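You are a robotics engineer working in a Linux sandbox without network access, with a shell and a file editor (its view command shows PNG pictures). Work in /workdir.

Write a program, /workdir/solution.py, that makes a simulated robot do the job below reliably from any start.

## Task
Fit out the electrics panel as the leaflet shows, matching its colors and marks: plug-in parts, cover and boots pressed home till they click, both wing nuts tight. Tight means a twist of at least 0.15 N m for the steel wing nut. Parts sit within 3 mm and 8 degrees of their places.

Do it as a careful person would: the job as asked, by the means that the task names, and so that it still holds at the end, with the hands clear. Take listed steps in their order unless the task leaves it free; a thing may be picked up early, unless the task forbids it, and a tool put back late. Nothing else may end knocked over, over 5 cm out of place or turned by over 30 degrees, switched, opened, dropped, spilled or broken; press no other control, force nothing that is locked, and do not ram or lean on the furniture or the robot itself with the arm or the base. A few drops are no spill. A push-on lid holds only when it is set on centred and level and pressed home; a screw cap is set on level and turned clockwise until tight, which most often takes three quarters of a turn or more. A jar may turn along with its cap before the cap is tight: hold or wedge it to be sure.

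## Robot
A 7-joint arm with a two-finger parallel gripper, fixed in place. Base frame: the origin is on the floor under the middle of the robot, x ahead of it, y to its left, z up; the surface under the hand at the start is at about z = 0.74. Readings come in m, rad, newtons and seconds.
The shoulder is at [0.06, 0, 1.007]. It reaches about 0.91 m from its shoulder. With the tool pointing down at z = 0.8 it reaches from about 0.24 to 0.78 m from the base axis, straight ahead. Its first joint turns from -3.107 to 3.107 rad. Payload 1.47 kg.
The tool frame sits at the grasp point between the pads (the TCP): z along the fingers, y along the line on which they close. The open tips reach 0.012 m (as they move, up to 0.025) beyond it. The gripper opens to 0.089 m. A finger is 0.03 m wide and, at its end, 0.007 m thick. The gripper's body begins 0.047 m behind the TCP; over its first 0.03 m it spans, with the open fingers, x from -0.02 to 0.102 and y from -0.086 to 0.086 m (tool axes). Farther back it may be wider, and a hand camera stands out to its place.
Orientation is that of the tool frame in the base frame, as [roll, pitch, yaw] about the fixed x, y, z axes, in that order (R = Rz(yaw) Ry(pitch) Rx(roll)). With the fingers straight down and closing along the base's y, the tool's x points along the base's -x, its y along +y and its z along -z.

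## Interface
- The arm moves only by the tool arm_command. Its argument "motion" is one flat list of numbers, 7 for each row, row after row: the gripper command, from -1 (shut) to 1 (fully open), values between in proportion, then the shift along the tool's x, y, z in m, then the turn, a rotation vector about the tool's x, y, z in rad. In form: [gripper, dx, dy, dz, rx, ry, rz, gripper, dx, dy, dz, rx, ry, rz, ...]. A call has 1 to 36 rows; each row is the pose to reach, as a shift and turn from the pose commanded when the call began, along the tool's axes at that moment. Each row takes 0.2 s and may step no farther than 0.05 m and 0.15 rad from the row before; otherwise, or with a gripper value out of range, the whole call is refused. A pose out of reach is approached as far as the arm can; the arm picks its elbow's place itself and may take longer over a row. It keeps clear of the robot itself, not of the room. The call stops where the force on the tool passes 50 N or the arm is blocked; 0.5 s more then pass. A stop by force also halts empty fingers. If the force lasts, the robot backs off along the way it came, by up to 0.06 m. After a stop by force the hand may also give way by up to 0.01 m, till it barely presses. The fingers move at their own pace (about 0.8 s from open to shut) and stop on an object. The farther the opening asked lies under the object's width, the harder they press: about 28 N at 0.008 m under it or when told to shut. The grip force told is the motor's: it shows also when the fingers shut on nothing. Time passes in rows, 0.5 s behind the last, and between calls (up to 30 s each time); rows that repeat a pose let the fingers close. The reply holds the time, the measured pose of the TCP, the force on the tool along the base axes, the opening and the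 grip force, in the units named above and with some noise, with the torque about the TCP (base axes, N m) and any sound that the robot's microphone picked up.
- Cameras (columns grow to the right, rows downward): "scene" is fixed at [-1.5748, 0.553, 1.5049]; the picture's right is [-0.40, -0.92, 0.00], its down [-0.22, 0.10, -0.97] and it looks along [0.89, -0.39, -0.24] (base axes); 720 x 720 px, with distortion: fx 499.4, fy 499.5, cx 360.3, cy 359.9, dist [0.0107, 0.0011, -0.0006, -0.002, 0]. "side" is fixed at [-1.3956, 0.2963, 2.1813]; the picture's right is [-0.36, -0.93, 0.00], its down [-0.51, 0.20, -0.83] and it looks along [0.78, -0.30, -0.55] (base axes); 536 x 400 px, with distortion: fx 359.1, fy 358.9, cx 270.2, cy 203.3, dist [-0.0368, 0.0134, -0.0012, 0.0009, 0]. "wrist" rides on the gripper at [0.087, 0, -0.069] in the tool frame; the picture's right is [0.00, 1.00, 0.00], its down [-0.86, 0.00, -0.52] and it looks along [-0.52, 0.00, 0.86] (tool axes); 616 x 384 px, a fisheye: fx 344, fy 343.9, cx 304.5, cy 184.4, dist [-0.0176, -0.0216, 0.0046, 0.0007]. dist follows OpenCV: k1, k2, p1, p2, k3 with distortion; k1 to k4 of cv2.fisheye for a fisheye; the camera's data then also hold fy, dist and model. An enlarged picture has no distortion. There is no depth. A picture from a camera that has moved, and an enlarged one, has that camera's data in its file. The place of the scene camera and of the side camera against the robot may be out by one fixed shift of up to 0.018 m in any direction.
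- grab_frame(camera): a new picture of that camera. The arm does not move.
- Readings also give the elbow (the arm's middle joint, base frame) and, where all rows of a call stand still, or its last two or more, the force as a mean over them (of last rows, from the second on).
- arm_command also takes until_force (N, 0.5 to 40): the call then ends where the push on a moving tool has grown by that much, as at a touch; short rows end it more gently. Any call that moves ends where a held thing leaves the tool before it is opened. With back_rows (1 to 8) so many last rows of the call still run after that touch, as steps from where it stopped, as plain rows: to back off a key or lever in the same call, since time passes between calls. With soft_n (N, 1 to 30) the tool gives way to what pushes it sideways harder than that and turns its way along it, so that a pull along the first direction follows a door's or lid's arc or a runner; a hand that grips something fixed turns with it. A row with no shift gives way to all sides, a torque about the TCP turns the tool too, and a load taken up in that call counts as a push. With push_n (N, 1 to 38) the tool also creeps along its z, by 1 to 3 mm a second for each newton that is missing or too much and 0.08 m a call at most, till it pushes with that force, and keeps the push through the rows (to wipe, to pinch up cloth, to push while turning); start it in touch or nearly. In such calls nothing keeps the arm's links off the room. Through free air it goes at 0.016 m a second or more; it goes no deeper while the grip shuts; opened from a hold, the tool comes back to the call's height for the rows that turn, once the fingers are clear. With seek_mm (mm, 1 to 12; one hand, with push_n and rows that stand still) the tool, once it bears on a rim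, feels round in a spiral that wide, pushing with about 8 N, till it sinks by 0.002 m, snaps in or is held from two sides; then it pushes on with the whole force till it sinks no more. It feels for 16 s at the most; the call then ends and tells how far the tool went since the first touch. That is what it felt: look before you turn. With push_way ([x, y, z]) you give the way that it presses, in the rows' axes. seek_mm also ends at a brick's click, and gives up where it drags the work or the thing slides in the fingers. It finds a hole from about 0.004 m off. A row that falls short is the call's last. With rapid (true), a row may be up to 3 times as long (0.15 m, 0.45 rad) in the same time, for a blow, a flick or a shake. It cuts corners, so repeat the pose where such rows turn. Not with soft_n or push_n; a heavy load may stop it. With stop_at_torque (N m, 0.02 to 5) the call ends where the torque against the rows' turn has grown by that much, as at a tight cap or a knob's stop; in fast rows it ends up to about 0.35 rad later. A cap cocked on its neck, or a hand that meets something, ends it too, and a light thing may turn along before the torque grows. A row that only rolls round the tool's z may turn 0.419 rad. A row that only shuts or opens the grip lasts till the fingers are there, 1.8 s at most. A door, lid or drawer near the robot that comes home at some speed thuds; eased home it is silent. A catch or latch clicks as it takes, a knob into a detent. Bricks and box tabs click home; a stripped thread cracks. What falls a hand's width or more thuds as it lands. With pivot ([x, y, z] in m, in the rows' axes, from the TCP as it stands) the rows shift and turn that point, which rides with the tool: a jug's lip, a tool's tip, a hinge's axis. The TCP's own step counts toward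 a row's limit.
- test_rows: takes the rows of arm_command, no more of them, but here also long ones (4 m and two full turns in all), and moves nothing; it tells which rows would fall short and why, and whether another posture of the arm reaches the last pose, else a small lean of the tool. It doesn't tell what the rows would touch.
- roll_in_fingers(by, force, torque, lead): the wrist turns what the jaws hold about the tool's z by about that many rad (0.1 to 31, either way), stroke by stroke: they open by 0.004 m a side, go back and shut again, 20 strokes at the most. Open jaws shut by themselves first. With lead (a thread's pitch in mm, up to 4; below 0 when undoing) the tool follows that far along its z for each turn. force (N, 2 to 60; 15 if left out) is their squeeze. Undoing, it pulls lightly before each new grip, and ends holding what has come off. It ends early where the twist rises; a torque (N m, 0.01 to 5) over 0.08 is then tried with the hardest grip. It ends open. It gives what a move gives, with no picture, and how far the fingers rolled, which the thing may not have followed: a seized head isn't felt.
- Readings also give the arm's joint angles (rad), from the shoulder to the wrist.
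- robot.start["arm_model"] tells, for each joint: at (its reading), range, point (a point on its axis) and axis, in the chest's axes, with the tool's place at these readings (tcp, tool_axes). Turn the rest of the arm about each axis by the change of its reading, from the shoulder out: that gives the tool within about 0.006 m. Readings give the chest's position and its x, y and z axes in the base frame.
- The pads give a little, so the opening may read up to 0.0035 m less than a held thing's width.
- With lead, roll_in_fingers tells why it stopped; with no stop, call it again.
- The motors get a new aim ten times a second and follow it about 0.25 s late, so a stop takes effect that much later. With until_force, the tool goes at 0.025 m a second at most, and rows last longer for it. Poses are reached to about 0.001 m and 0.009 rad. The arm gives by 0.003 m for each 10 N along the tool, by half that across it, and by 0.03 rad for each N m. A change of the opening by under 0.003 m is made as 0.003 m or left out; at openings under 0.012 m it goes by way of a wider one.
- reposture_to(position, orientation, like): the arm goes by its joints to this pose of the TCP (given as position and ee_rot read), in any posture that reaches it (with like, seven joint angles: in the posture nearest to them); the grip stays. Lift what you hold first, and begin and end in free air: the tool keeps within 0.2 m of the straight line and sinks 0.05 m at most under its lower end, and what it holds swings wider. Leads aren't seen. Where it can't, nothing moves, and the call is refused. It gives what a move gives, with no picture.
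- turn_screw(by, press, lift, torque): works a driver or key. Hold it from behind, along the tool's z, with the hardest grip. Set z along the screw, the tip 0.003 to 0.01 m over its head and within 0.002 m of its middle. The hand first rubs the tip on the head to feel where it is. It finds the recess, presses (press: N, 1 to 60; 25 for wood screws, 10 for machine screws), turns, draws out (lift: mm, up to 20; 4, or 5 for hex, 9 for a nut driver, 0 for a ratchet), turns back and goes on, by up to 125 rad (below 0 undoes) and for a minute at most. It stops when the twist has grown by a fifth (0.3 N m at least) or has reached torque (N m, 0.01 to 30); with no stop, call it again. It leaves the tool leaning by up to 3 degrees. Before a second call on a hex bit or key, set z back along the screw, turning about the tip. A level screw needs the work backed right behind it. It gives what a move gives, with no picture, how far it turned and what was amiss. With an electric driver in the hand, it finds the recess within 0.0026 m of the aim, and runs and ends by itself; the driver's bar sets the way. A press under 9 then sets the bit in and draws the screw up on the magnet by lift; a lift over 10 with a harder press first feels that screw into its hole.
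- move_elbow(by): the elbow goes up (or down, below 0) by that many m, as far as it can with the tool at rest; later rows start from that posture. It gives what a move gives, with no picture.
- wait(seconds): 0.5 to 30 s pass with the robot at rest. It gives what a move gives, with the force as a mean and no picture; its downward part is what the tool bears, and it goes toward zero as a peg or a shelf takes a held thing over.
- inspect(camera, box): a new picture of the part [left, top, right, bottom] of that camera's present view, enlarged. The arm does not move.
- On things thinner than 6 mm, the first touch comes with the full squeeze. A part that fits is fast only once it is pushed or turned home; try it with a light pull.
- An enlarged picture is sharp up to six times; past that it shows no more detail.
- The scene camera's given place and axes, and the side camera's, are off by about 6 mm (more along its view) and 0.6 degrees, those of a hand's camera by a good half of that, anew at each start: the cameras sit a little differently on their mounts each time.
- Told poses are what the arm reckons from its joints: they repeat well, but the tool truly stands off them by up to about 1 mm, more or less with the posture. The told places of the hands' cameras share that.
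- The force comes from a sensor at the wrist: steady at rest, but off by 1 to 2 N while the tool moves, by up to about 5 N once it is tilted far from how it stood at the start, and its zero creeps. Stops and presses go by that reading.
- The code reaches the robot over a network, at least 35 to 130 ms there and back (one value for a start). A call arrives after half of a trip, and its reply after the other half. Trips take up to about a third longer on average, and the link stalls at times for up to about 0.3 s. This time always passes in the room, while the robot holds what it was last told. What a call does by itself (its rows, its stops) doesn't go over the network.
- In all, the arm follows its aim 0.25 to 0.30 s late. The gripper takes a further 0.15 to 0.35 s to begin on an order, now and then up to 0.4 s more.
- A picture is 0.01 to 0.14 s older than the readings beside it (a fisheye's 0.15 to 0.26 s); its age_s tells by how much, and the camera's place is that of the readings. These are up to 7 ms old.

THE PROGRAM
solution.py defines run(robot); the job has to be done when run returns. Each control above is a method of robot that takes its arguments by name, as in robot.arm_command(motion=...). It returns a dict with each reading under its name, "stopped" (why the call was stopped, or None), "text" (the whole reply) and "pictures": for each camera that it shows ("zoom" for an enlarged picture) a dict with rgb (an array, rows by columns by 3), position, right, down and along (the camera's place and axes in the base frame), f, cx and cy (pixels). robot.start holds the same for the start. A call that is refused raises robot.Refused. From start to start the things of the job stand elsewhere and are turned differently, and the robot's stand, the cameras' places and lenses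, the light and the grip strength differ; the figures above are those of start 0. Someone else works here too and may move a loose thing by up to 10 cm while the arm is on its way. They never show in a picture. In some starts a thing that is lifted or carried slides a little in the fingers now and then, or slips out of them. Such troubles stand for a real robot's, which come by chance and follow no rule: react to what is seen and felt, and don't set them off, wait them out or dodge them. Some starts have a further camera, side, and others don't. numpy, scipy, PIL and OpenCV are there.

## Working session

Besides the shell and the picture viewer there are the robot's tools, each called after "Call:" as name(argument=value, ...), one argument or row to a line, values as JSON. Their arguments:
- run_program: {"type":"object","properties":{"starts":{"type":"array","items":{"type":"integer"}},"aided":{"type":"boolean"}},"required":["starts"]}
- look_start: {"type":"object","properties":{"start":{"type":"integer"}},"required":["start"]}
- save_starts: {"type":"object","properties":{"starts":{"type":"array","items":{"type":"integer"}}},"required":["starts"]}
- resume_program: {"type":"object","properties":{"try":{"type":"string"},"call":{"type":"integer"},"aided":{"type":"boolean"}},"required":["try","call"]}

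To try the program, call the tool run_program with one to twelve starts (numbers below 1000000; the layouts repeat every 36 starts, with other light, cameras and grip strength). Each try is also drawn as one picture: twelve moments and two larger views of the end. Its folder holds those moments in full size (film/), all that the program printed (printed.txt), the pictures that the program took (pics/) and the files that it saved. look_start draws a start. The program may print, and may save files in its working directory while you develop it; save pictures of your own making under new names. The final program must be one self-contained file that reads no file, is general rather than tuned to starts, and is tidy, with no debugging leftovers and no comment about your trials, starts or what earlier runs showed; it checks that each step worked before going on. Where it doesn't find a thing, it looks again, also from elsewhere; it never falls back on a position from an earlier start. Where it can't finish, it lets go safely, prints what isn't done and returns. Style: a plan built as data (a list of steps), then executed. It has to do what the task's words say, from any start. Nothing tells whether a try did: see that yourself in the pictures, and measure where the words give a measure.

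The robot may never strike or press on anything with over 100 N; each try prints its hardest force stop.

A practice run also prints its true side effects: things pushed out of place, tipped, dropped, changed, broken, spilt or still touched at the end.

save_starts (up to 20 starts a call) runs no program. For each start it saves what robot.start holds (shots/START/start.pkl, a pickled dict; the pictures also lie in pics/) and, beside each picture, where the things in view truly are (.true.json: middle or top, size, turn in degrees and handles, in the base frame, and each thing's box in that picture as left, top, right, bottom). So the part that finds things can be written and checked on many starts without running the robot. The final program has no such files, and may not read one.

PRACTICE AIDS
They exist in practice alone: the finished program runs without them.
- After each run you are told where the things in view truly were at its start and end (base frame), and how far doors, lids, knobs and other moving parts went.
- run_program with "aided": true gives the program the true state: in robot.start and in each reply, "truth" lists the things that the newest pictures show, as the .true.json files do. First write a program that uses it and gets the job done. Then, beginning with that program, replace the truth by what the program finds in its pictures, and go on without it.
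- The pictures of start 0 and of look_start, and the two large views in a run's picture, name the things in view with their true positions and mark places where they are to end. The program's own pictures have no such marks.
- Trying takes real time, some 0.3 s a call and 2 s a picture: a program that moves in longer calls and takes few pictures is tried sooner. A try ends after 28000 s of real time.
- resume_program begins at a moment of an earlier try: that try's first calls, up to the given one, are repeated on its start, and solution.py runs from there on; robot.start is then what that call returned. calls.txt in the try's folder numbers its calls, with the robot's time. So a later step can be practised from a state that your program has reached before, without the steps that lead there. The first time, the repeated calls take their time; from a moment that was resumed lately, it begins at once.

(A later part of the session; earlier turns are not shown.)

Call:
run_program(
  starts=[113,119,121,129,132,134,136,138,125],
  aided=true,
)

```text
start 113: the program ran to its end; ended at 1966 s after 1411 calls; force stops 0; side effects: none; picture: runs/050_start113/film.png
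truly, at the start (base frame, m): battery pad middle [0.211, 0.454, 0.758], turned -43.0 degrees; small battery middle [0.402, 0.558, 0.786], turned 20.0 degrees; hold-down bar middle [0.26, 0.409, 0.758], turned -43.0 degrees; steel wing nut middle [0.206, 0.639, 0.746], turned 110.0 degrees; red terminal boot middle [0.089, 0.546, 0.747], turned -149.0 degrees; steel wing nut middle [0.2, 0.538, 0.746], turned -116.0 degrees; black terminal boot middle [0.118, 0.521, 0.747], turned 0.0 degrees; beige fuse middle [0.464, 0.359, 0.749], turned -157.0 degrees; red fuse middle [0.651, 0.235, 0.749], turned -47.0 degrees; blue fuse middle [0.724, -0.069, 0.743], turned 128.0 degrees; yellow fuse middle [0.438, 0.162, 0.743], turned -125.0 degrees; white fuse middle [0.468, 0.11, 0.743], turned 105.0 degrees; green fuse middle [0.749, 0.039, 0.743], turned 165.0 degrees; relay middle [0.627, 0.333, 0.755], turned 51.0 degrees; relay middle [0.343, 0.213, 0.754], turned 42.0 degrees; relay middle [0.84, 0.101, 0.754], turned 47.0 degrees
truly, at the end (base frame, m): battery pad middle [0.431, 0.376, 0.749], turned 135.0 degrees; small battery middle [0.43, 0.376, 0.798], turned -45.0 degrees; hold-down bar middle [0.43, 0.376, 0.84], turned -45.0 degrees; steel wing nut middle [0.479, 0.426, 0.851], turned -13.0 degrees; red terminal boot middle [0.47, 0.389, 0.844], turned -39.0 degrees; steel wing nut middle [0.38, 0.327, 0.851], turned -179.0 degrees; black terminal boot middle [0.417, 0.336, 0.844], turned 78.0 degrees; beige fuse middle [0.502, 0.217, 0.769], turned -46.0 degrees; red fuse middle [0.475, 0.244, 0.769], turned 135.0 degrees; blue fuse middle [0.516, 0.203, 0.769], turned 135.0 degrees; yellow fuse middle [0.489, 0.23, 0.769], turned 135.0 degrees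; white fuse middle [0.529, 0.19, 0.769], turned -45.0 degrees; green fuse middle [0.462, 0.257, 0.769], turned -44.0 degrees; relay middle [0.549, 0.249, 0.773], turned -45.0 degrees; relay middle [0.517, 0.281, 0.773], turned -45.0 degrees; relay middle [0.485, 0.312, 0.773], turned -45.0 degrees

start 119: the program ran to its end; ended at 2620 s after 1754 calls; force stops 0; side effects: none; picture: runs/050_start119/film.png
truly, at the start (base frame, m): battery pad middle [0.247, 0.679, 0.758], turned -34.0 degrees; small battery middle [0.42, 0.601, 0.786], turned 135.0 degrees; hold-down bar middle [0.302, 0.643, 0.758], turned -34.0 degrees; steel wing nut middle [0.208, 0.418, 0.746], turned -95.0 degrees; red terminal boot middle [0.411, 0.173, 0.747], turned 152.0 degrees; steel wing nut middle [0.38, 0.335, 0.746], turned 153.0 degrees; black terminal boot middle [0.173, 0.544, 0.747], turned -72.0 degrees; beige fuse middle [0.455, 0.199, 0.743], turned -152.0 degrees; red fuse middle [0.781, 0.246, 0.743], turned -179.0 degrees; blue fuse middle [0.574, 0.332, 0.749], turned -132.0 degrees; yellow fuse middle [0.882, 0.193, 0.743], turned 116.0 degrees; white fuse middle [0.543, 0.047, 0.743], turned 88.0 degrees; green fuse middle [0.414, 0.229, 0.743], turned 61.0 degrees; relay middle [0.773, 0.133, 0.754], turned 63.0 degrees; relay middle [0.854, 0.273, 0.754], turned -150.0 degrees; relay middle [0.536, 0.165, 0.754], turned 66.0 degrees
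truly, at the end (base frame, m): battery pad middle [0.465, 0.412, 0.749], turned 135.0 degrees; small battery middle [0.466, 0.411, 0.798], turned -45.0 degrees; hold-down bar middle [0.466, 0.412, 0.84], turned 135.0 degrees; steel wing nut middle [0.416, 0.362, 0.857], turned 0.0 degrees; red terminal boot middle [0.411, 0.173, 0.747], turned 152.0 degrees; steel wing nut middle [0.515, 0.461, 0.852], turned -73.0 degrees; black terminal boot middle [0.173, 0.544, 0.747], turned -72.0 degrees; beige fuse middle [0.538, 0.252, 0.769], turned -45.0 degrees; red fuse middle [0.511, 0.279, 0.769], turned -46.0 degrees; blue fuse middle [0.551, 0.239, 0.769], turned -46.0 degrees; yellow fuse middle [0.524, 0.266, 0.769], turned -46.0 degrees; white fuse middle [0.565, 0.225, 0.769], turned -45.0 degrees; green fuse middle [0.497, 0.293, 0.769], turned 136.0 degrees; relay middle [0.584, 0.284, 0.773], turned -45.0 degrees; relay middle [0.52, 0.348, 0.773], turned -45.0 degrees; relay middle [0.552, 0.316, 0.773], turned -45.0 degrees

start 121: the program ran to its end; ended at 2010 s after 1456 calls; force stops 1, the hardest at 82 N; side effects: none; picture: runs/050_start121/film.png
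truly, at the start (base frame, m): battery pad middle [0.12, 0.623, 0.758], turned -47.0 degrees; small battery middle [0.212, 0.439, 0.786], turned 56.0 degrees; hold-down bar middle [0.165, 0.575, 0.758], turned -47.0 degrees; steel wing nut middle [0.129, 0.389, 0.746], turned 156.0 degrees; red terminal boot middle [0.269, 0.227, 0.747], turned 134.0 degrees; steel wing nut middle [0.312, 0.624, 0.746], turned -59.0 degrees; black terminal boot middle [0.159, 0.322, 0.747], turned 58.0 degrees; beige fuse middle [0.538, 0.254, 0.749], turned -156.0 degrees; red fuse middle [0.58, 0.054, 0.743], turned 165.0 degrees; blue fuse middle [0.346, 0.188, 0.743], turned 28.0 degrees; yellow fuse middle [0.338, 0.128, 0.743], turned -172.0 degrees; white fuse middle [0.479, 0.105, 0.743], turned 42.0 degrees; green fuse middle [0.693, 0.354, 0.743], turned 134.0 degrees; relay middle [0.707, -0.035, 0.754], turned -17.0 degrees; relay middle [0.548, 0.131, 0.754], turned 40.0 degrees; relay middle [0.657, -0.14, 0.754], turned 175.0 degrees
truly, at the end (base frame, m): battery pad middle [0.36, 0.377, 0.749], turned 135.0 degrees; small battery middle [0.36, 0.376, 0.798], turned -45.0 degrees; hold-down bar middle [0.359, 0.377, 0.84], turned -45.0 degrees; steel wing nut middle [0.31, 0.327, 0.851], turned -5.0 degrees; red terminal boot middle [0.4, 0.389, 0.844], turned -79.0 degrees; steel wing nut middle [0.409, 0.426, 0.851], turned 15.0 degrees; black terminal boot middle [0.346, 0.336, 0.844], turned -167.0 degrees; red fuse middle [0.405, 0.244, 0.769], turned -46.0 degrees; yellow fuse middle [0.418, 0.23, 0.769], turned -46.0 degrees; white fuse middle [0.459, 0.19, 0.769], turned 135.0 degrees; green fuse middle [0.391, 0.257, 0.769], turned -46.0 degrees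; relay middle [0.478, 0.249, 0.773], turned -45.0 degrees; relay middle [0.446, 0.281, 0.773], turned -45.0 degrees; relay middle [0.414, 0.313, 0.773], turned -45.0 degrees; flasher middle [0.51, 0.217, 0.776], turned -43.0 degrees; ignition unit middle [0.509, 0.308, 0.772], turned -45.0 degrees

start 129: the program ran to its end; ended at 1003 s after 688 calls; force stops 0; side effects: none; picture: runs/050_start129/film.png
truly, at the start (base frame, m): battery pad middle [0.249, 0.718, 0.758], turned -58.0 degrees; small battery middle [0.005, 0.658, 0.786], turned 15.0 degrees; hold-down bar middle [0.284, 0.662, 0.758], turned -58.0 degrees; steel wing nut middle [0.26, 0.349, 0.746], turned -177.0 degrees; red terminal boot middle [0.32, 0.391, 0.747], turned 133.0 degrees; steel wing nut middle [0.146, 0.491, 0.746], turned -34.0 degrees; black terminal boot middle [0.247, 0.415, 0.747], turned -108.0 degrees; beige fuse middle [0.439, 0.482, 0.749], turned 178.0 degrees; red fuse middle [0.59, 0.035, 0.743], turned -120.0 degrees; blue fuse middle [0.536, 0.271, 0.743], turned -142.0 degrees; yellow fuse middle [0.679, 0.333, 0.743], turned 35.0 degrees; white fuse middle [0.439, 0.299, 0.749], turned -108.0 degrees; green fuse middle [0.469, 0.361, 0.749], turned 153.0 degrees; relay middle [0.411, 0.223, 0.754], turned 7.0 degrees; relay middle [0.568, 0.495, 0.754], turned 144.0 degrees; relay middle [0.747, 0.362, 0.754], turned 73.0 degrees
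truly, at the end (base frame, m): battery pad middle [0.249, 0.718, 0.758], turned -58.0 degrees; small battery middle [0.005, 0.658, 0.786], turned 15.0 degrees; hold-down bar middle [0.284, 0.662, 0.758], turned -58.0 degrees; steel wing nut middle [0.26, 0.349, 0.746], turned -177.0 degrees; red terminal boot middle [0.285, 0.592, 0.747], turned 26.0 degrees; steel wing nut middle [0.146, 0.491, 0.746], turned -34.0 degrees; black terminal boot middle [0.247, 0.415, 0.747], turned -108.0 degrees; beige fuse middle [0.215, 0.55, 0.743], turned 120.0 degrees; yellow fuse middle [0.679, 0.333, 0.743], turned 35.0 degrees; green fuse middle [0.391, 0.399, 0.769], turned -46.0 degrees; relay middle [0.446, 0.422, 0.773], turned -45.0 degrees; relay middle [0.414, 0.454, 0.773], turned -45.0 degrees; relay middle [0.478, 0.39, 0.773], turned -45.0 degrees; flasher middle [0.51, 0.359, 0.776], turned -46.0 degrees; ignition unit middle [0.509, 0.45, 0.772], turned -46.0 degrees; fuse cover middle [0.81, 0.251, 0.752], turned -14.0 degrees

start 132: the program ran to its end; ended at 2585 s after 1782 calls; force stops 0; side effects: none; picture: runs/050_start132/film.png
truly, at the start (base frame, m): battery pad middle [0.128, 0.737, 0.758], turned -66.0 degrees; small battery middle [0.186, 0.565, 0.786], turned -28.0 degrees; hold-down bar middle [0.156, 0.677, 0.758], turned -66.0 degrees; red terminal boot middle [0.065, 0.543, 0.747], turned 64.0 degrees; steel wing nut middle [-0.027, 0.652, 0.746], turned 36.0 degrees; black terminal boot middle [0.197, 0.361, 0.747], turned 5.0 degrees; beige fuse middle [0.363, 0.301, 0.749], turned -148.0 degrees; red fuse middle [0.321, 0.21, 0.743], turned -27.0 degrees; blue fuse middle [0.366, 0.394, 0.749], turned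 128.0 degrees; relay middle [0.288, 0.27, 0.754], turned 66.0 degrees; relay middle [0.657, -0.009, 0.754], turned 25.0 degrees; relay middle [0.7, 0.4, 0.754], turned 35.0 degrees; flasher middle [0.592, 0.151, 0.755], turned 103.0 degrees; ignition unit middle [0.563, 0.422, 0.753], turned -51.0 degrees; fuse cover middle [0.727, 0.218, 0.752], turned 32.0 degrees
truly, at the end (base frame, m): battery pad middle [0.324, 0.483, 0.749], turned 135.0 degrees; small battery middle [0.324, 0.482, 0.798], turned -45.0 degrees; hold-down bar middle [0.323, 0.483, 0.84], turned 135.0 degrees; steel wing nut middle [0.274, 0.433, 0.851], turned 2.0 degrees; red terminal boot middle [0.364, 0.496, 0.844], turned 150.0 degrees; steel wing nut middle [0.373, 0.532, 0.851], turned -19.0 degrees; black terminal boot middle [0.311, 0.442, 0.844], turned 122.0 degrees; beige fuse middle [0.396, 0.322, 0.769], turned 135.0 degrees; red fuse middle [0.369, 0.35, 0.769], turned -45.0 degrees; blue fuse middle [0.41, 0.309, 0.769], turned 135.0 degrees; yellow fuse middle [0.383, 0.336, 0.769], turned 135.0 degrees; white fuse middle [0.423, 0.296, 0.769], turned 135.0 degrees; green fuse middle [0.356, 0.363, 0.769], turned 135.0 degrees; relay middle [0.443, 0.355, 0.773], turned -45.0 degrees; relay middle [0.379, 0.419, 0.773], turned -45.0 degrees; relay middle [0.411, 0.387, 0.773], turned -45.0 degrees

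start 134: the program ran to its end; ended at 2355 s after 1584 calls; force stops 1, the hardest at 50 N; side effects: none; picture: runs/050_start134/film.png
truly, at the start (base frame, m): battery pad middle [0.362, 0.587, 0.758], turned -57.0 degrees; small battery middle [0.242, 0.352, 0.786], turned 46.0 degrees; hold-down bar middle [0.398, 0.532, 0.758], turned -57.0 degrees; steel wing nut middle [0.189, 0.431, 0.746], turned 173.0 degrees; red terminal boot middle [0.407, 0.122, 0.747], turned 153.0 degrees; steel wing nut middle [0.272, 0.733, 0.746], turned 153.0 degrees; black terminal boot middle [0.078, 0.446, 0.747], turned 134.0 degrees; beige fuse middle [0.565, -0.042, 0.743], turned -62.0 degrees; red fuse middle [0.547, 0.214, 0.749], turned -165.0 degrees; blue fuse middle [0.552, 0.163, 0.749], turned 140.0 degrees; yellow fuse middle [0.785, 0.138, 0.743], turned 82.0 degrees; white fuse middle [0.473, 0.146, 0.743], turned -135.0 degrees; green fuse middle [0.718, 0.32, 0.743], turned 24.0 degrees; relay middle [0.484, 0.084, 0.754], turned -28.0 degrees; relay middle [0.73, -0.095, 0.754], turned -106.0 degrees; relay middle [0.341, 0.266, 0.754], turned 144.0 degrees
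truly, at the end (base frame, m): battery pad middle [0.43, 0.377, 0.749], turned -45.0 degrees; small battery middle [0.43, 0.376, 0.798], turned -44.0 degrees; hold-down bar middle [0.43, 0.376, 0.84], turned -45.0 degrees; steel wing nut middle [0.38, 0.327, 0.851], turned -8.0 degrees; red terminal boot middle [0.47, 0.39, 0.844], turned -113.0 degrees; steel wing nut middle [0.479, 0.426, 0.851], turned 15.0 degrees; black terminal boot middle [0.417, 0.336, 0.844], turned -125.0 degrees; beige fuse middle [0.502, 0.217, 0.769], turned 136.0 degrees; red fuse middle [0.475, 0.244, 0.769], turned -46.0 degrees; blue fuse middle [0.516, 0.203, 0.769], turned 135.0 degrees; yellow fuse middle [0.489, 0.23, 0.769], turned -45.0 degrees; white fuse middle [0.529, 0.189, 0.769], turned 135.0 degrees; green fuse middle [0.462, 0.257, 0.769], turned -46.0 degrees; relay middle [0.549, 0.249, 0.773], turned -45.0 degrees; relay middle [0.485, 0.313, 0.773], turned -45.0 degrees; relay middle [0.517, 0.281, 0.773], turned -45.0 degrees

start 136: the program ran to its end; ended at 1807 s after 1298 calls; force stops 1, the hardest at 50 N; side effects: none; picture: runs/050_start136/film.png
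truly, at the start (base frame, m): battery pad middle [0.337, 0.611, 0.758], turned -64.0 degrees; small battery middle [0.098, 0.65, 0.786], turned 68.0 degrees; hold-down bar middle [0.366, 0.552, 0.758], turned -64.0 degrees; steel wing nut middle [0.314, 0.412, 0.746], turned -124.0 degrees; red terminal boot middle [0.494, 0.55, 0.747], turned 55.0 degrees; steel wing nut middle [0.318, 0.329, 0.746], turned 28.0 degrees; black terminal boot middle [0.219, 0.375, 0.747], turned -75.0 degrees; red fuse middle [0.379, 0.456, 0.743], turned 154.0 degrees; relay middle [0.659, 0.066, 0.754], turned -29.0 degrees; relay middle [0.82, -0.118, 0.754], turned 113.0 degrees; relay middle [0.871, 0.114, 0.754], turned 111.0 degrees; flasher middle [0.731, -0.13, 0.755], turned -12.0 degrees; ignition unit middle [0.735, 0.249, 0.754], turned 13.0 degrees; fuse cover middle [0.813, 0.041, 0.752], turned 109.0 degrees; pad rest middle [0.347, 0.589, 0.747], turned -64.0 degrees
truly, at the end (base frame, m): battery pad middle [0.429, 0.376, 0.749], turned -45.0 degrees; small battery middle [0.43, 0.376, 0.798], turned -45.0 degrees; hold-down bar middle [0.431, 0.377, 0.84], turned 135.0 degrees; steel wing nut middle [0.479, 0.426, 0.853], turned 70.0 degrees; red terminal boot middle [0.494, 0.55, 0.747], turned 55.0 degrees; steel wing nut middle [0.106, 0.507, 0.746], turned 75.0 degrees; black terminal boot middle [0.219, 0.375, 0.747], turned -75.0 degrees; beige fuse middle [0.502, 0.217, 0.769], turned 134.0 degrees; red fuse middle [0.475, 0.244, 0.769], turned 135.0 degrees; blue fuse middle [0.516, 0.203, 0.769], turned 136.0 degrees; yellow fuse middle [0.489, 0.23, 0.769], turned 134.0 degrees; white fuse middle [0.529, 0.19, 0.769], turned 135.0 degrees; relay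 middle [0.549, 0.249, 0.773], turned -45.0 degrees; relay middle [0.485, 0.313, 0.773], turned -45.0 degrees; relay middle [0.517, 0.281, 0.773], turned -45.0 degrees; flasher middle [0.581, 0.217, 0.776], turned -47.0 degrees

start 138: the program ran to its end; ended at 2252 s after 1603 calls; force stops 1, the hardest at 50 N; side effects: none; picture: runs/050_start138/film.png
truly, at the start (base frame, m): battery pad middle [0.082, 0.5, 0.758], turned -20.0 degrees; small battery middle [0.334, 0.481, 0.786], turned 23.0 degrees; hold-down bar middle [0.144, 0.477, 0.758], turned -20.0 degrees; steel wing nut middle [0.243, 0.399, 0.746], turned -144.0 degrees; red terminal boot middle [0.214, 0.305, 0.747], turned 117.0 degrees; steel wing nut middle [0.348, 0.586, 0.746], turned -42.0 degrees; black terminal boot middle [0.158, 0.387, 0.747], turned -16.0 degrees; beige fuse middle [0.746, -0.123, 0.743], turned 122.0 degrees; red fuse middle [0.482, 0.289, 0.749], turned 16.0 degrees; blue fuse middle [0.352, 0.266, 0.749], turned 40.0 degrees; yellow fuse middle [0.621, 0.036, 0.743], turned -31.0 degrees; white fuse middle [0.808, 0.085, 0.743], turned 118.0 degrees; green fuse middle [0.461, 0.114, 0.744], turned -154.0 degrees; relay middle [0.694, -0.058, 0.754], turned -136.0 degrees; relay middle [0.649, 0.26, 0.754], turned 155.0 degrees; relay middle [0.393, 0.133, 0.754], turned -55.0 degrees
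truly, at the end (base frame, m): battery pad middle [0.395, 0.342, 0.749], turned 136.0 degrees; small battery middle [0.395, 0.341, 0.798], turned -45.0 degrees; hold-down bar middle [0.396, 0.341, 0.84], turned -45.0 degrees; steel wing nut middle [0.345, 0.291, 0.851], turned 165.0 degrees; red terminal boot middle [0.435, 0.354, 0.844], turned 167.0 degrees; steel wing nut middle [0.444, 0.39, 0.851], turned -18.0 degrees; black terminal boot middle [0.381, 0.3, 0.844], turned 99.0 degrees; red fuse middle [0.44, 0.208, 0.769], turned -46.0 degrees; yellow fuse middle [0.454, 0.195, 0.769], turned -45.0 degrees; white fuse middle [0.494, 0.155, 0.769], turned 135.0 degrees; green fuse middle [0.427, 0.222, 0.769], turned -46.0 degrees; relay middle [0.482, 0.245, 0.773], turned -45.0 degrees; relay middle [0.45, 0.277, 0.773], turned -45.0 degrees; relay middle [0.513, 0.214, 0.773], turned -45.0 degrees; flasher middle [0.545, 0.182, 0.776], turned -43.0 degrees; ignition unit middle [0.544, 0.273, 0.772], turned -45.0 degrees

start 125: the program ran to its end; ended at 2157 s after 1458 calls; force stops 2, the hardest at 62 N; side effects: none; picture: runs/050_start125/film.png
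truly, at the start (base frame, m): battery pad middle [0.235, 0.683, 0.758], turned -8.0 degrees; small battery middle [0.064, 0.754, 0.786], turned 137.0 degrees; hold-down bar middle [0.3, 0.674, 0.758], turned -8.0 degrees; steel wing nut middle [0.402, 0.608, 0.746], turned -85.0 degrees; red terminal boot middle [0.302, 0.312, 0.747], turned 36.0 degrees; steel wing nut middle [0.017, 0.596, 0.746], turned -153.0 degrees; black terminal boot middle [0.446, 0.532, 0.747], turned -104.0 degrees; beige fuse middle [0.384, 0.391, 0.749], turned -105.0 degrees; red fuse middle [0.546, 0.177, 0.743], turned 49.0 degrees; blue fuse middle [0.682, 0.009, 0.743], turned -117.0 degrees; yellow fuse middle [0.345, 0.262, 0.743], turned -161.0 degrees; white fuse middle [0.393, 0.225, 0.743], turned -56.0 degrees; green fuse middle [0.576, 0.118, 0.743], turned -177.0 degrees; relay middle [0.585, 0.257, 0.754], turned -50.0 degrees; relay middle [0.667, 0.328, 0.754], turned -140.0 degrees; relay middle [0.358, 0.184, 0.754], turned -72.0 degrees
truly, at the end (base frame, m): battery pad middle [0.36, 0.447, 0.749], turned -44.0 degrees; small battery middle [0.36, 0.448, 0.798], turned -45.0 degrees; hold-down bar middle [0.359, 0.447, 0.84], turned -44.0 degrees; steel wing nut middle [0.31, 0.397, 0.851], turned -7.0 degrees; red terminal boot middle [0.4, 0.461, 0.844], turned 155.0 degrees; steel wing nut middle [0.409, 0.496, 0.851], turned 16.0 degrees; black terminal boot middle [0.346, 0.407, 0.844], turned -6.0 degrees; beige fuse middle [0.432, 0.288, 0.769], turned 134.0 degrees; red fuse middle [0.405, 0.314, 0.769], turned -45.0 degrees; blue fuse middle [0.445, 0.274, 0.769], turned 134.0 degrees; yellow fuse middle [0.418, 0.301, 0.769], turned 134.0 degrees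; white fuse middle [0.459, 0.261, 0.769], turned 135.0 degrees; green fuse middle [0.391, 0.328, 0.769], turned 135.0 degrees; relay middle [0.446, 0.351, 0.773], turned -45.0 degrees; relay middle [0.414, 0.383, 0.773], turned -45.0 degrees; relay middle [0.478, 0.32, 0.773], turned -45.0 degrees
```

```bash
cd /workdir; cat sum.sh ev.sh; for d in runs/050_*; do echo "== $d $(grep '=== snapshot' $d/log.txt | tail -1)"; grep -E "PRINT|FAILED|CRASH|REFUSED|Error" $d/log.txt | cut -c1-170; done
```

```text
#!/bin/bash
# sum.sh RUN : troubles and ends of each start
for d in /workdir/runs/$1_*; do echo "## $(basename $d) $(grep 'snapshot.* end' $d/log.txt | cut -c13-)"; awk '/^=== snapshot/{for(i=1;i<=NF;i++) if($i=="step") st=$(i+1)+1; n=$3} /^PRINT trying|STEP FAILED|Error|passed its limit|thud|crack/{sub(/PRINT trying again: /,""); if($0~/^   #/){print "  s" st+0, $1, ($0~/limit/?"FORCE STOP":"") , substr($0,index($0,"heard")>0?index($0,"heard"):length($0))} else print "  s" st+0 " (from " n "): " substr($0,1,120)}' $d/log.txt; done
#!/bin/bash
# ev.sh RUN [from] : events only
sed -n "/${2:-prepared}/,\$p" /workdir/runs/$1*/log.txt | grep -v -E '^(    |   #|PRINT)' | sed -E 's/ +/ /g; s/\[ /[/g; s/ cpu[0-9.]+//; s/-> None//' | cut -c1-${3:-150}
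== runs/050_start113 === snapshot 1409 end t 1966 real 1713 cpu 109 MB 369
   REFUSED reposture_to it found no way there; nothing moved [ 0.06  0.73  0.1   1.62  1.18  1.37 -2.33] [0.41 0.43 0.   1.76 0.36 1.11 1.  ]
   REFUSED reposture_to it found no way there; nothing moved [0.4  0.68 0.   1.38 0.34 1.25 1.04] [ 0.04  1.05  0.09  1.04  0.81  1.91 -2.33]
== runs/050_start119 === snapshot 1751 end t 2620 real 2265 cpu 354 MB 386
   REFUSED reposture_to it found no way there; nothing moved [ 0.07  0.88  0.15  1.37  1.12  1.4  -2.23] [ 0.51  0.53 -0.    1.61  0.37  1.13  1.11]
   REFUSED reposture_to it found no way there; nothing moved [ 0.01  0.27 -0.02  2.39  1.66  0.93 -2.58] [0.35 0.71 0.03 1.46 0.48 1.24 0.94]
PRINT trying again: the green fuse does not go in
   REFUSED reposture_to it found no way there; nothing moved [ 0.46  0.9  -0.02  0.97  0.27  1.62  1.24] [ 0.23  0.59  0.01  1.85  1.31  1.32 -2.42]
PRINT trying again: the wing nut is not in the fingers
PRINT trying again: the wing nut is nowhere to be seen
PRINT trying again: the wing nut is nowhere to be seen
PRINT trying again: the wing nut is nowhere to be seen
STEP FAILED 17 wing nut it went wrong 4 times
== runs/050_start121 === snapshot 1450 end t 2010 real 1761 cpu 128 MB 333
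   REFUSED reposture_to it found no way there; nothing moved [ 0.34  0.05 -0.07  2.45  0.61  0.62  1.36] [-0.34  1.24  0.07  0.77  0.52  2.21 -2.57]
   REFUSED reposture_to it found no way there; nothing moved [ 0.29  0.06 -0.02  2.45  0.6   0.63  1.36] [-0.34  1.26  0.07  0.75  0.52  2.22 -2.57]
   REFUSED reposture_to it found no way there; nothing moved [0.26 0.05 0.01 2.45 0.6  0.62 1.36] [-0.34  1.26  0.06  0.75  0.53  2.23 -2.57]
   REFUSED reposture_to it found no way there; nothing moved [ 0.3   0.05 -0.03  2.46  0.6   0.62  1.36] [-0.34  1.25  0.07  0.77  0.52  2.22 -2.57]
   REFUSED reposture_to it found no way there; nothing moved [ 0.3   0.05 -0.02  2.45  0.61  0.62  1.36] [-0.34  1.25  0.07  0.76  0.52  2.22 -2.57]
   REFUSED reposture_to it found no way there; nothing moved [ 0.3   0.05 -0.02  2.45  0.6   0.63  1.37] [-0.34  1.26  0.07  0.75  0.53  2.22 -2.57]
PRINT trying again: the cover does not go in
== runs/050_start125 === snapshot 1451 end t 2156 real 1843 cpu 110 MB 395
PRINT trying again: the black boot is not in the fingers
   REFUSED reposture_to it found no way there; nothing moved [ 0.44  0.12 -0.    2.38  0.61  0.58  1.5 ] [-0.24  1.13  0.07  0.99  0.58  2.08 -2.56]
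   REFUSED reposture_to it found no way there; nothing moved [0.44 0.12 0.   2.38 0.6  0.58 1.5 ] [-0.24  1.13  0.07  0.99  0.58  2.08 -2.55]
   REFUSED reposture_to it found no way there; nothing moved [0.43 0.13 0.   2.37 0.61 0.58 1.49] [-0.24  1.13  0.07  0.98  0.58  2.08 -2.55]
   REFUSED reposture_to it found no way there; nothing moved [0.42 0.14 0.02 2.38 0.63 0.56 1.48] [-0.24  1.22  0.07  0.91  0.57  2.07 -2.57]
   REFUSED reposture_to it found no way there; nothing moved [ 0.48  0.12 -0.05  2.38  0.61  0.58  1.5 ] [-0.24  1.17  0.07  0.91  0.58  2.12 -2.54]
   REFUSED reposture_to it found no way there; nothing moved [ 1.63  1.01  0.05  0.56 -0.3   1.34 -2.29] [0.95 0.56 0.   1.21 0.06 1.72 0.16]
   REFUSED reposture_to it found no way there; nothing moved [ 1.63  1.01  0.05  0.56 -0.3   1.34 -2.29] [ 1.29  0.78  0.03  0.88 -0.12  1.53 -1.06]
== runs/050_start129 === snapshot 687 end t 1003 real 891 cpu 90 MB 365
   REFUSED reposture_to it found no way there; nothing moved [ 0.58  0.48  0.01  2.12  2.17  0.85 -2.67] [ 0.78  0.51 -0.    1.78  0.45  0.91  1.28]
PRINT trying again: something is in the way of the fingers at the yellow fuse
PRINT trying again: something is in the way of the fingers at the yellow fuse
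PRINT trying again: something is in the way of the fingers at the yellow fuse
PRINT trying again: something is in the way of the fingers at the yellow fuse
STEP FAILED 8 yellow fuse it went wrong 4 times
== runs/050_start132 === snapshot 1778 end t 2585 real 2243 cpu 228 MB 379
PRINT trying again: the arm fell short (the held thing left the tool; the commanded pose is now the measured one)
PRINT trying again: the ignition unit does not go in
   REFUSED reposture_to it found no way there; nothing moved [-0.01  0.43 -0.21  2.27  2.32  0.93 -2.73] [0.78 0.37 0.   2.   0.47 0.83 1.24]
PRINT trying again: something is in the way of the fingers at the relay
   REFUSED reposture_to it found no way there; nothing moved [ 0.6   0.08 -0.04  2.44  0.63  0.52  1.6 ] [-0.2   0.94  0.07  1.33  0.6   1.92 -2.61]
PRINT trying again: the green fuse does not go in
   REFUSED reposture_to it found no way there; nothing moved [ 0.57  0.08 -0.01  2.44  0.64  0.52  1.59] [-0.23  1.04  0.07  1.15  0.59  2.   -2.58]
PRINT trying again: the red fuse does not go in
PRINT trying again: the wing nut does not go in
PRINT trying again: the wing nut is not in the fingers
PRINT trying again: the arm fell short (the held thing left the tool; the commanded pose is now the measured one)
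   REFUSED reposture_to it found no way there; nothing moved [ 0.33  0.79  0.08  1.52  0.94  1.65 -2.14] [ 0.77  0.3  -0.01  1.97  0.44  0.92  1.27]
== runs/050_start134 === snapshot 1581 end t 2355 real 2035 cpu 252 MB 449
PRINT trying again: there is no way to grip the red fuse
PRINT trying again: there is no way to grip the red fuse
PRINT trying again: there is no way to grip the red fuse
PRINT trying again: the relay does not go in
PRINT trying again: the relay is not where it was
   REFUSED reposture_to it found no way there; nothing moved [ 0.42  0.08 -0.02  2.23  0.35  1.04  0.81] [ 0.08  0.92  0.08  1.27  0.84  1.81 -2.38]
PRINT trying again: the white fuse does not go in
   REFUSED reposture_to it found no way there; nothing moved [0.12 0.29 0.04 2.2  0.81 0.74 1.1 ] [-0.25  1.16  0.06  0.91  0.49  1.97 -2.58]
   REFUSED reposture_to it found no way there; nothing moved [ 0.06  0.83  0.07  1.44  0.88  1.74 -2.69] [ 0.4   0.43 -0.    1.76  0.36  1.11  1.  ]
== runs/050_start136 === snapshot 1296 end t 1807 real 1605 cpu 168 MB 323
PRINT trying again: the beige fuse is not in the fingers
PRINT trying again: the relay is not where it was
   REFUSED reposture_to it found no way there; nothing moved [ 0.06  0.73  0.1   1.62  1.19  1.37 -2.34] [0.41 0.42 0.   1.77 0.36 1.11 1.01]
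   REFUSED reposture_to it found no way there; nothing moved [ 0.42  0.58 -0.04  1.54  0.43  1.11  1.52] [-0.07  0.92  0.09  1.28  0.91  1.73 -2.33]
PRINT trying again: the wing nut is not in the fingers
PRINT trying again: the wing nut is not in the fingers
PRINT trying again: the wing nut is not in the fingers
PRINT trying again: the wing nut is not in the fingers
STEP FAILED 17 wing nut it went wrong 4 times
== runs/050_start138 === snapshot 1602 end t 2252 real 1990 cpu 167 MB 422
   REFUSED reposture_to it found no way there; nothing moved [ 0.04  1.05  0.15  1.06  0.79  1.87 -2.3 ] [ 0.47  0.24 -0.01  2.04  0.39  1.01  1.01]
PRINT trying again: the white fuse does not go in
PRINT trying again: the cover does not go in
PRINT trying again: the wing nut does not go in
```

```bash
cd /workdir; sed -n '/after step 7 /,$p' runs/050_start129/log.txt | sed -E 's/ +/ /g; s/\[ /[/g' | cut -c1-200 | head -90
```

```text
=== snapshot 605 after step 7 red fuse t 880 real 815 cpu 84 MB 365
 #606 t882 rep p[-84.2 -323.7 238. ] F[-0.8 -0.2 1.2] M[0. -0.09 0. ] g12.1 
 #609 t885 rep p[-123.9 -213.8 237.6] F[-0.6 0.9 -0.4] M[-0.13 -0.12 0. ] g12.1 
examine(rack) -> 0.68 p[-150.6 -285.1 -0.5] r[0. -0.1 0.2] cpu0.3
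 #612 t892 rep p[85.3 -262.7 131.5] F[-0.2 0.3 0.5] M[-0.04 -0.02 0.02] g12.1 
 #615 t895 rep p[91.9 -271.2 131.7] F[0.1 0.2 0.3] M[-0.03 0.03 0.02] g12.1 
examine(yellow fuse) -> 0.76 p[99.5 -261.5 2.6] r[90.1 0.1 -99.6] TRUE[1. 0.4 1.8] tilt90 cpu0.4
next_move(yellow fuse) -> move 5.3 w19 -> L20d p[-151. -210.1 14.6] r[0. -0.1 0.2] cpu0.8
 #618 t899 arm2 p[92. -271.1 131.7] F[0. 0.3 0.5] M[-0.04 0.01 0.02] g28.1 
 #619 t901 rep p[136.3 -342.5 95.1] F[-1. 0.7 -0.9] M[-0.01 -0.25 -0.06] g28.1 
 #620 t903 rep p[74.1 -256.7 57.8] F[-0.5 0.4 -2. ] M[0.22 -0.34 -0.05] g28.1 
 #623 t905 arm1 p[75. -257. 50.4] F[-0.7 0.2 -1.7] M[0.2 -0.33 -0.05] g28.1 
 #624 t907 arm6 {'until_force': 6} p[80.4 -259.4 43.1] F[-0.7 0.1 -1.8] M[0.21 -0.33 -0.04] g28.1 stopped in row 6: the arm was blocked (forearm on something outside) 
take TROUBLE something is in the way of the fingers at the yellow fuse
PRINT trying again: something is in the way of the fingers at the yellow fuse
 #625 t908 arm3 p[79.4 -259.1 76.1] F[-0.4 0.3 -1.9] M[0.22 -0.35 -0.03] g28.1 
recover() -> None cpu0.0
 #626 t911 rep p[76.5 -359. 158.1] F[-0.7 0.6 -0.4] M[-0.04 -0.17 -0.04] g28.1 
 #627 t913 rep p[-85.4 -322.5 238. ] F[-0.2 0.3 0.8] M[-0.05 -0.02 0.01] g28.1 
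 #630 t917 rep p[-125.1 -213.8 237.8] F[-0.7 0.5 0.5] M[-0.06 -0.11 0.01] g28.1 
examine(rack) -> 0.71 p[-144.4 -287. -0.5] r[0. -0.1 0.2] cpu0.4
 #633 t924 rep p[84.6 -258.5 131.9] F[-0.4 0.6 -0.1] M[-0.06 -0.08 0. ] g28.1 
 #636 t927 rep p[91.3 -271.7 131.6] F[0.2 0. 0.4] M[-0.01 0.06 0.04] g28.1 
examine(yellow fuse) -> 0.74 p[99. -261.9 2.6] r[90.1 0.1 -99.7] TRUE[1.1 1. 1.8] tilt90 cpu0.4
next_move(yellow fuse) -> move 5.8 w19 -> L20d p[-144.1 -362. 14.5] r[-0. 0.1 -179.8] cpu0.7
 #639 t932 rep p[132.5 -351. 95.1] F[-0.8 0.8 -0.5] M[-0.04 -0.21 -0.07] g28.1 
 #640 t934 rep p[74.2 -257.5 57.7] F[-0.6 0. -1.3] M[0.18 -0.27 -0.02] g28.1 
 #643 t936 arm1 p[74.6 -256.6 50.2] F[-0.6 0.2 -1.4] M[0.18 -0.28 -0.03] g28.1 
 #644 t938 arm6 {'until_force': 6} p[79.2 -258.8 36.4] F[-2.1 -0.3 -4.8] M[0.37 -0.56 -0.07] g28.1 stopped in row 6: the arm was blocked (hand on something outside) 
take TROUBLE something is in the way of the fingers at the yellow fuse
PRINT trying again: something is in the way of the fingers at the yellow fuse
 #645 t939 arm3 p[78.9 -258.6 71.3] F[-0.8 0.2 -1.3] M[0.17 -0.28 -0.06] g28.1 
recover() -> None cpu0.0
 #646 t942 rep p[78.8 -360.4 155.3] F[-0.7 0.6 -0.7] M[-0.02 -0.2 -0.04] g28.1 
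 #647 t944 rep p[-79. -324.1 238.3] F[-0.7 -0.7 1.2] M[0.08 -0.04 -0.03] g28.1 
 #650 t948 rep p[-119.3 -215.2 237.2] F[-0.8 0.6 0.1] M[-0.09 -0.12 0. ] g28.1 
examine(rack) -> 0.73 p[-138.2 -289. -0.4] r[0. -0.1 0.2] cpu0.3
 #653 t954 rep p[84.4 -258.6 131.5] F[-0.3 0.6 0. ] M[-0.06 -0.07 0. ] g28.1 
 #656 t958 rep p[91.8 -271.2 132.9] F[-0.2 0.4 0.8] M[-0.06 -0.02 0.01] g28.1 
examine(yellow fuse) -> 0.73 p[99.1 -261.8 2.6] r[90.1 0.1 -99.8] TRUE[1.1 0.9 1.8] tilt90 cpu0.4
next_move(yellow fuse) -> move 6.2 w19 -> L20d p[-138.5 -214.1 14.6] r[0. -0.1 0.2] cpu0.6
 #659 t962 rep p[131.1 -353.2 97.6] F[-0.5 0.9 -1.2] M[-0.03 -0.22 -0.05] g28.1 
 #660 t964 rep p[74.4 -257.6 57.7] F[-0.5 0.1 -1.6] M[0.2 -0.3 -0.02] g28.1 
 #663 t967 arm1 p[74.8 -257.4 50.3] F[-0.8 -0.1 -1.4] M[0.19 -0.28 -0.02] g28.1 
 #664 t968 arm6 {'until_force': 6} p[77. -257.4 31.3] F[-0.8 0.2 -1.4] M[0.17 -0.28 -0.06] g28.1 
take TROUBLE something is in the way of the fingers at the yellow fuse
PRINT trying again: something is in the way of the fingers at the yellow fuse
 #665 t970 arm3 p[74.1 -256.4 57.7] F[-0.6 0. -1.6] M[0.21 -0.31 -0.02] g28.1 
recover() -> None cpu0.0
 #666 t972 rep p[81.8 -361.6 152.5] F[-0.7 0.8 -0.2] M[-0.06 -0.18 -0.05] g28.1 
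 #667 t974 rep p[-72.4 -326.2 237.8] F[0. 0.1 1.1] M[-0.03 0.01 0. ] g28.1 
 #670 t978 rep p[-113.6 -217.1 238. ] F[-0.8 1. 0.5] M[-0.14 -0.12 0. ] g28.1 
examine(rack) -> 0.71 p[-135.6 -290.3 -0.4] r[0. -0.1 -0.6] cpu0.3
 #673 t985 rep p[83.9 -258.9 132. ] F[-0.3 0.4 0. ] M[-0.06 -0.06 -0.01] g28.1 
 #676 t988 rep p[91.5 -271.9 132.4] F[-0.1 -0.2 0.7] M[0. 0.01 0.01] g28.1 
examine(yellow fuse) -> 0.76 p[99.4 -261.8 2.6] r[90.1 0.1 -99.7] TRUE[0.9 0.7 1.8] tilt90 cpu0.4
next_move(yellow fuse) -> move 6.7 w19 -> L20d p[-134.9 -215.3 14.6] r[0. -0.1 -0.6] cpu0.7
 #679 t993 rep p[134.7 -347.4 95.4] F[-0.7 0.7 -1. ] M[-0.01 -0.23 -0.06] g28.1 
 #680 t995 rep p[74.3 -257.6 57.9] F[-0.6 0.2 -1.7] M[0.2 -0.31 -0.03] g28.1 
 #683 t997 arm1 p[74.7 -257. 50.2] F[-0.8 0.1 -1.5] M[0.18 -0.3 -0.05] g28.1 
 #684 t999 arm6 {'until_force': 6} p[74.4 -256.9 25.8] F[-0.7 0.2 -1.5] M[0.18 -0.29 -0.04] g28.1 stopped in row 6: the arm was blocked (hand on something outside) 
take TROUBLE something is in the way of the fingers at the yellow fuse
PRINT trying again: something is in the way of the fingers at the yellow fuse
 #685 t1000 arm3 p[73.8 -257.4 61.1] F[-0.7 0.4 -1.8] M[0.2 -0.33 -0.07] g28.1 
recover() -> None cpu0.0
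STEP FAILED 8 yellow fuse it went wrong 4 times
 #686 t1002 arm3 p[74. -256.8 95.6] F[-0.5 0.2 -1.7] M[0.18 -0.29 -0.03] g28.1 
recover() -> None cpu0.0
 #687 t1003 arm6 p[73.6 -257.2 259.9] F[-0.7 0.3 -1.4] M[0.17 -0.29 -0.07] g28.1 
=== snapshot 687 end t 1003 real 891 cpu 90 MB 365
```

```bash
cd /workdir; sed -n '/after step 16 /,$p' runs/050_start136/log.txt | sed -E 's/ +/ /g; s/\[ /[/g' | grep -v ' rep ' | cut -c1-190 | head -90
```

```text
=== snapshot 1191 after step 16 wing nut t 1612 real 1417 cpu 124 MB 323
 #1192 t1612 arm1 p[68.9 94.4 179. ] F[-0.2 0.2 0. ] M[-0.05 0.01 -0.04] g10.1 
 #1194 t1620 arm2 p[-152.7 182.9 141.5] F[0. 0.3 0. ] M[-0.05 -0.01 -0.02] g10.1 
examine(wing nut) -> 0.67 p[-130.6 177.1 6.7] r[90. 16.8 -104.1] TRUE[-0.3 -0.4 -1.2] tilt90 cpu0.4
next_move(wing nut) -> move 3.4 w17 -> L0 p[-6.4 -25.6 57.6] r[90. 0. 0.] cpu5.0
 #1200 t1631 arm2 p[-132.3 193.1 141.2] F[-0.2 0.1 0.1] M[-0.02 -0.03 -0.04] g26.1 
 #1204 t1635 arm1 p[-140.2 172.7 55.2] F[-0.2 0.7 -0.4] M[-0.09 -0.01 -0.04] g26.1 
 #1205 t1637 arm6 {'until_force': 6} p[-140.5 172.5 28.8] F[-0.1 0.4 -0.1] M[-0.06 0. -0.03] g26.1 
 #1206 t1639 arm2 p[-140. 172.4 29.7] F[-0.5 -0.2 2.5] M[-0.04 0.04 -0.03] g13.3 
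 #1207 t1640 arm3 p[-140.7 172. 63.9] F[0. 0.8 -0.2] M[-0.11 0.01 -0.04] g13.3 
take(wing nut) -> None pick L17u cpu0.1
 #1208 t1642 arm4 p[-140.5 171.9 180. ] F[0. 0.6 -0.1] M[-0.09 0.02 -0.03] g13.3 
 #1210 t1648 arm3 p[-6.5 -34.7 96. ] F[0. 0.6 -0.2] M[-0.1 0.01 -0.05] g13.3 
bring() -> p[-6. -25.1 57.6] r[90. 0. 0.1] in-hand change p[-1.8 -0. -1.5] r[0. -8.1 0. ] TRUE[-0.1 -5.1 -2.6] tilt84 cpu1.6
 #1214 t1652 arm2 p[-5. -33.6 86.2] F[-0.1 0.6 0. ] M[-0.09 -0.02 -0.04] g13.3 
 #1215 t1654 arm6 {'until_force': 3} p[-4.8 -33.5 81.5] F[-0.2 0.2 0.1] M[-0.06 -0.04 -0.04] g13.3 stopped in row 6: FORCE 
lower() -> 1.45 cpu0.0
 #1216 t1655 arm2 p[-4.8 -33.5 81.5] F[-0.3 0.3 -0.2] M[-0.06 -0.04 -0.04] g26.1 
 #1217 t1656 arm3 p[-5.6 -33.6 116.6] F[-0.3 0.4 -0.1] M[-0.05 -0.03 -0.02] g26.1 
examine(wing nut) -> 0.40 p[-13.5 -29.7 57.7] r[90. -15.5 27.2] TRUE[-0.3 -0.1 -1.3] tilt90 cpu1.7
next_move(wing nut) -> move 3.2 w17 -> L0 p[-6.4 -25.6 57.6] r[90. 0. 0.] cpu8.5
 #1227 t1680 arm1 p[-15.3 -39.4 106.8] F[-0.2 0.5 0. ] M[-0.08 -0.01 -0.06] g26.1 
 #1228 t1682 arm6 {'until_force': 6} p[-16.1 -39.4 79.5] F[-0.1 0.5 0. ] M[-0.08 0. -0.05] g26.1 
 #1229 t1684 arm2 p[-15.6 -39.5 80.8] F[-0.4 0.5 2.4] M[-0.08 0.02 -0.05] g9.4 
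 #1230 t1685 arm3 p[-15.8 -39.3 114.6] F[-0.1 0.4 0. ] M[-0.07 0. -0.06] g9.4 
take TROUBLE the wing nut is not in the fingers
PRINT trying again: the wing nut is not in the fingers
 #1231 t1686 arm3 p[-16.4 -39.1 149.5] F[-0.1 0.5 -0.2] M[-0.07 -0.02 -0.06] g9.4 
 #1232 t1687 arm1 p[-15.9 -39.4 179. ] F[0.1 0.3 -0.1] M[-0.04 0.02 -0.03] g9.4 
 #1234 t1695 arm5 p[-144.4 415.8 55.1] F[-0.4 0.3 -0.6] M[-0.03 -0.04 -0.06] g9.4 
 #1235 t1698 arm19 {'until_force': 4} p[-144.6 415.8 30. ] F[-0.3 0.6 0.3] M[-0.12 -0.03 -0.06] g9.4 stopped in row 11: FORCE 
 #1236 t1699 arm2 p[-144.6 415.8 30. ] F[-0.2 0.5 -0.1] M[-0.08 -0.02 -0.06] g18.7 
 #1237 t1700 arm3 p[-144.8 415.5 65.4] F[-0.1 0.5 0.1] M[-0.08 -0.01 -0.05] g18.7 
recover() -> None cpu0.1
examine(wing nut) -> 0.53 p[-136.8 424.6 6.9] r[90. -14.2 28.5] TRUE[0.3 -0.5 -1.2] tilt90 cpu1.1
next_move(wing nut) -> move 3.4 w17 -> L0 p[1.8 -83.8 57.5] r[90. 0. -119.8] cpu6.2
 #1244 t1719 arm2 p[-126.5 426.9 141.5] F[0. 0.3 0. ] M[-0.04 0.01 -0.03] g25.7 
 #1248 t1723 arm1 p[-136.4 414. 55.9] F[-0.1 0.4 -0.1] M[-0.05 -0.01 -0.04] g25.7 
 #1249 t1724 arm6 {'until_force': 6} p[-138.8 414.5 29.1] F[-0.1 0.3 0. ] M[-0.05 -0.02 -0.06] g25.7 
 #1250 t1726 arm2 p[-138.4 415.1 30.8] F[-1.8 -0.4 3.8] M[-0.02 0.02 -0.04] g9.4 
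 #1251 t1727 arm3 p[-138.1 413.7 64.2] F[-0.3 0.4 -0.2] M[-0.04 -0.04 -0.07] g9.4 
take TROUBLE the wing nut is not in the fingers
PRINT trying again: the wing nut is not in the fingers
 #1252 t1729 arm3 p[-138.5 414.2 97.8] F[-0.2 0.6 -0.3] M[-0.08 -0.04 -0.06] g9.4 
 #1254 t1734 arm19 {'until_force': 4} p[-143.9 415.6 30.9] F[-0.1 -0.2 1. ] M[-0.09 0.02 -0.05] g9.4 stopped in row 11: FORCE 
 #1255 t1735 arm2 p[-143.9 415.6 30.8] F[0. 0.3 0.1] M[-0.05 0.01 -0.04] g18.7 
 #1256 t1736 arm3 p[-144.3 415.5 65.5] F[-0.3 0.5 -0.4] M[-0.05 -0.05 -0.05] g18.7 
recover() -> None cpu0.0
examine(wing nut) -> 0.49 p[-139. 423.6 6.9] r[90. -12.1 30.1] TRUE[0.1 -0.3 -1.2] tilt90 cpu1.1
next_move(wing nut) -> move 3.9 w17 -> L0 p[-6.4 -25.6 57.6] r[90. 0. 0.] cpu7.6
 #1263 t1753 arm2 p[-126.7 427.5 141. ] F[-0.2 0.4 -0.4] M[-0.07 -0.02 -0.03] g25.7 
 #1267 t1757 arm1 p[-138.8 413.4 55.9] F[-0.3 0.7 -0.1] M[-0.08 -0.03 -0.05] g25.7 
 #1268 t1759 arm6 {'until_force': 6} p[-139.1 414.8 29.4] F[-0.1 0.4 -0.3] M[-0.04 -0.01 -0.05] g25.7 
 #1269 t1761 arm2 p[-138.4 414.9 31.4] F[-0.7 0.8 3.4] M[-0.01 -0.04 -0.06] g9.0 
 #1270 t1762 arm3 p[-139.6 413.4 64.1] F[0. 0.3 -0.6] M[-0.03 0.01 -0.05] g9.0 
take TROUBLE the wing nut is not in the fingers
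PRINT trying again: the wing nut is not in the fingers
 #1271 t1763 arm3 p[-139.6 414. 99.7] F[-0.1 0.3 -0.3] M[-0.04 -0.02 -0.06] g9.0 
 #1273 t1767 arm19 {'until_force': 4} p[-141.6 416.1 31.4] F[0. -0.2 0.4] M[-0.05 0. -0.06] g9.0 stopped in row 11: FORCE 
 #1274 t1768 arm2 p[-141.6 416.1 31.4] F[0.2 0.2 -0.4] M[-0.02 0.02 -0.05] g17.5 
 #1275 t1769 arm3 p[-142.2 416. 66.3] F[-0.2 0.3 -0.6] M[-0.02 -0.04 -0.06] g17.5 
recover() -> None cpu0.0
examine(wing nut) -> 0.52 p[-137.8 423.3 6.9] r[90. -13.4 30.2] TRUE[0.1 -0. -1.2] tilt90 cpu1.1
next_move(wing nut) -> move 4.5 w17 -> L0 p[-6.4 19.3 57.5] r[90. 0. 0.] cpu8.5
 #1282 t1787 arm2 p[-126.6 427.3 141.4] F[-0.2 0.1 -0.3] M[-0.04 -0.03 -0.03] g25.7 
 #1286 t1791 arm1 p[-137.4 413.2 55.9] F[-0.5 0.5 -0.6] M[-0.05 -0.07 -0.07] g25.7 
 #1287 t1793 arm6 {'until_force': 6} p[-138.9 413.8 29.3] F[-0.3 0.4 -0.4] M[-0.05 -0.03 -0.06] g25.7 
 #1288 t1794 arm2 p[-138.4 414.7 31.8] F[-0.9 0.3 4.7] M[-0.03 -0.08 -0.06] g9.4 
 #1289 t1796 arm3 p[-139. 413.3 64.1] F[-0.3 0. -0.6] M[0.01 -0.04 -0.06] g9.4 
take TROUBLE the wing nut is not in the fingers
PRINT trying again: the wing nut is not in the fingers
 #1290 t1798 arm3 p[-138.2 413.1 98.5] F[-0.2 0.3 -0.7] M[-0.03 -0.04 -0.06] g9.4 
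 #1292 t1801 arm19 {'until_force': 4} p[-143.3 416.2 31.8] F[-0.5 0.1 0.2] M[-0.07 -0.05 -0.06] g9.4 stopped in row 11: FORCE 
 #1293 t1803 arm2 p[-143.3 416.2 31.8] F[-0.3 0.4 -0.3] M[-0.06 -0.05 -0.06] g18.7 
 #1294 t1804 arm3 p[-143.9 416.1 66.6] F[-0.5 0.2 -0.4] M[-0.02 -0.07 -0.05] g18.7 
recover() -> None cpu0.0
STEP FAILED 17 wing nut it went wrong 4 times
 #1295 t1805 arm3 p[-143.6 415.9 101.9] F[0. 0. -0.2] M[0.02 0. -0.05] g18.7 
recover() -> None cpu0.0
 #1296 t1807 arm6 p[-143.4 414.9 260.7] F[-0.3 0.2 -0.4] M[-0.03 -0.05 -0.06] g18.7 
=== snapshot 1296 end t 1807 real 1605 cpu 168 MB 323
```

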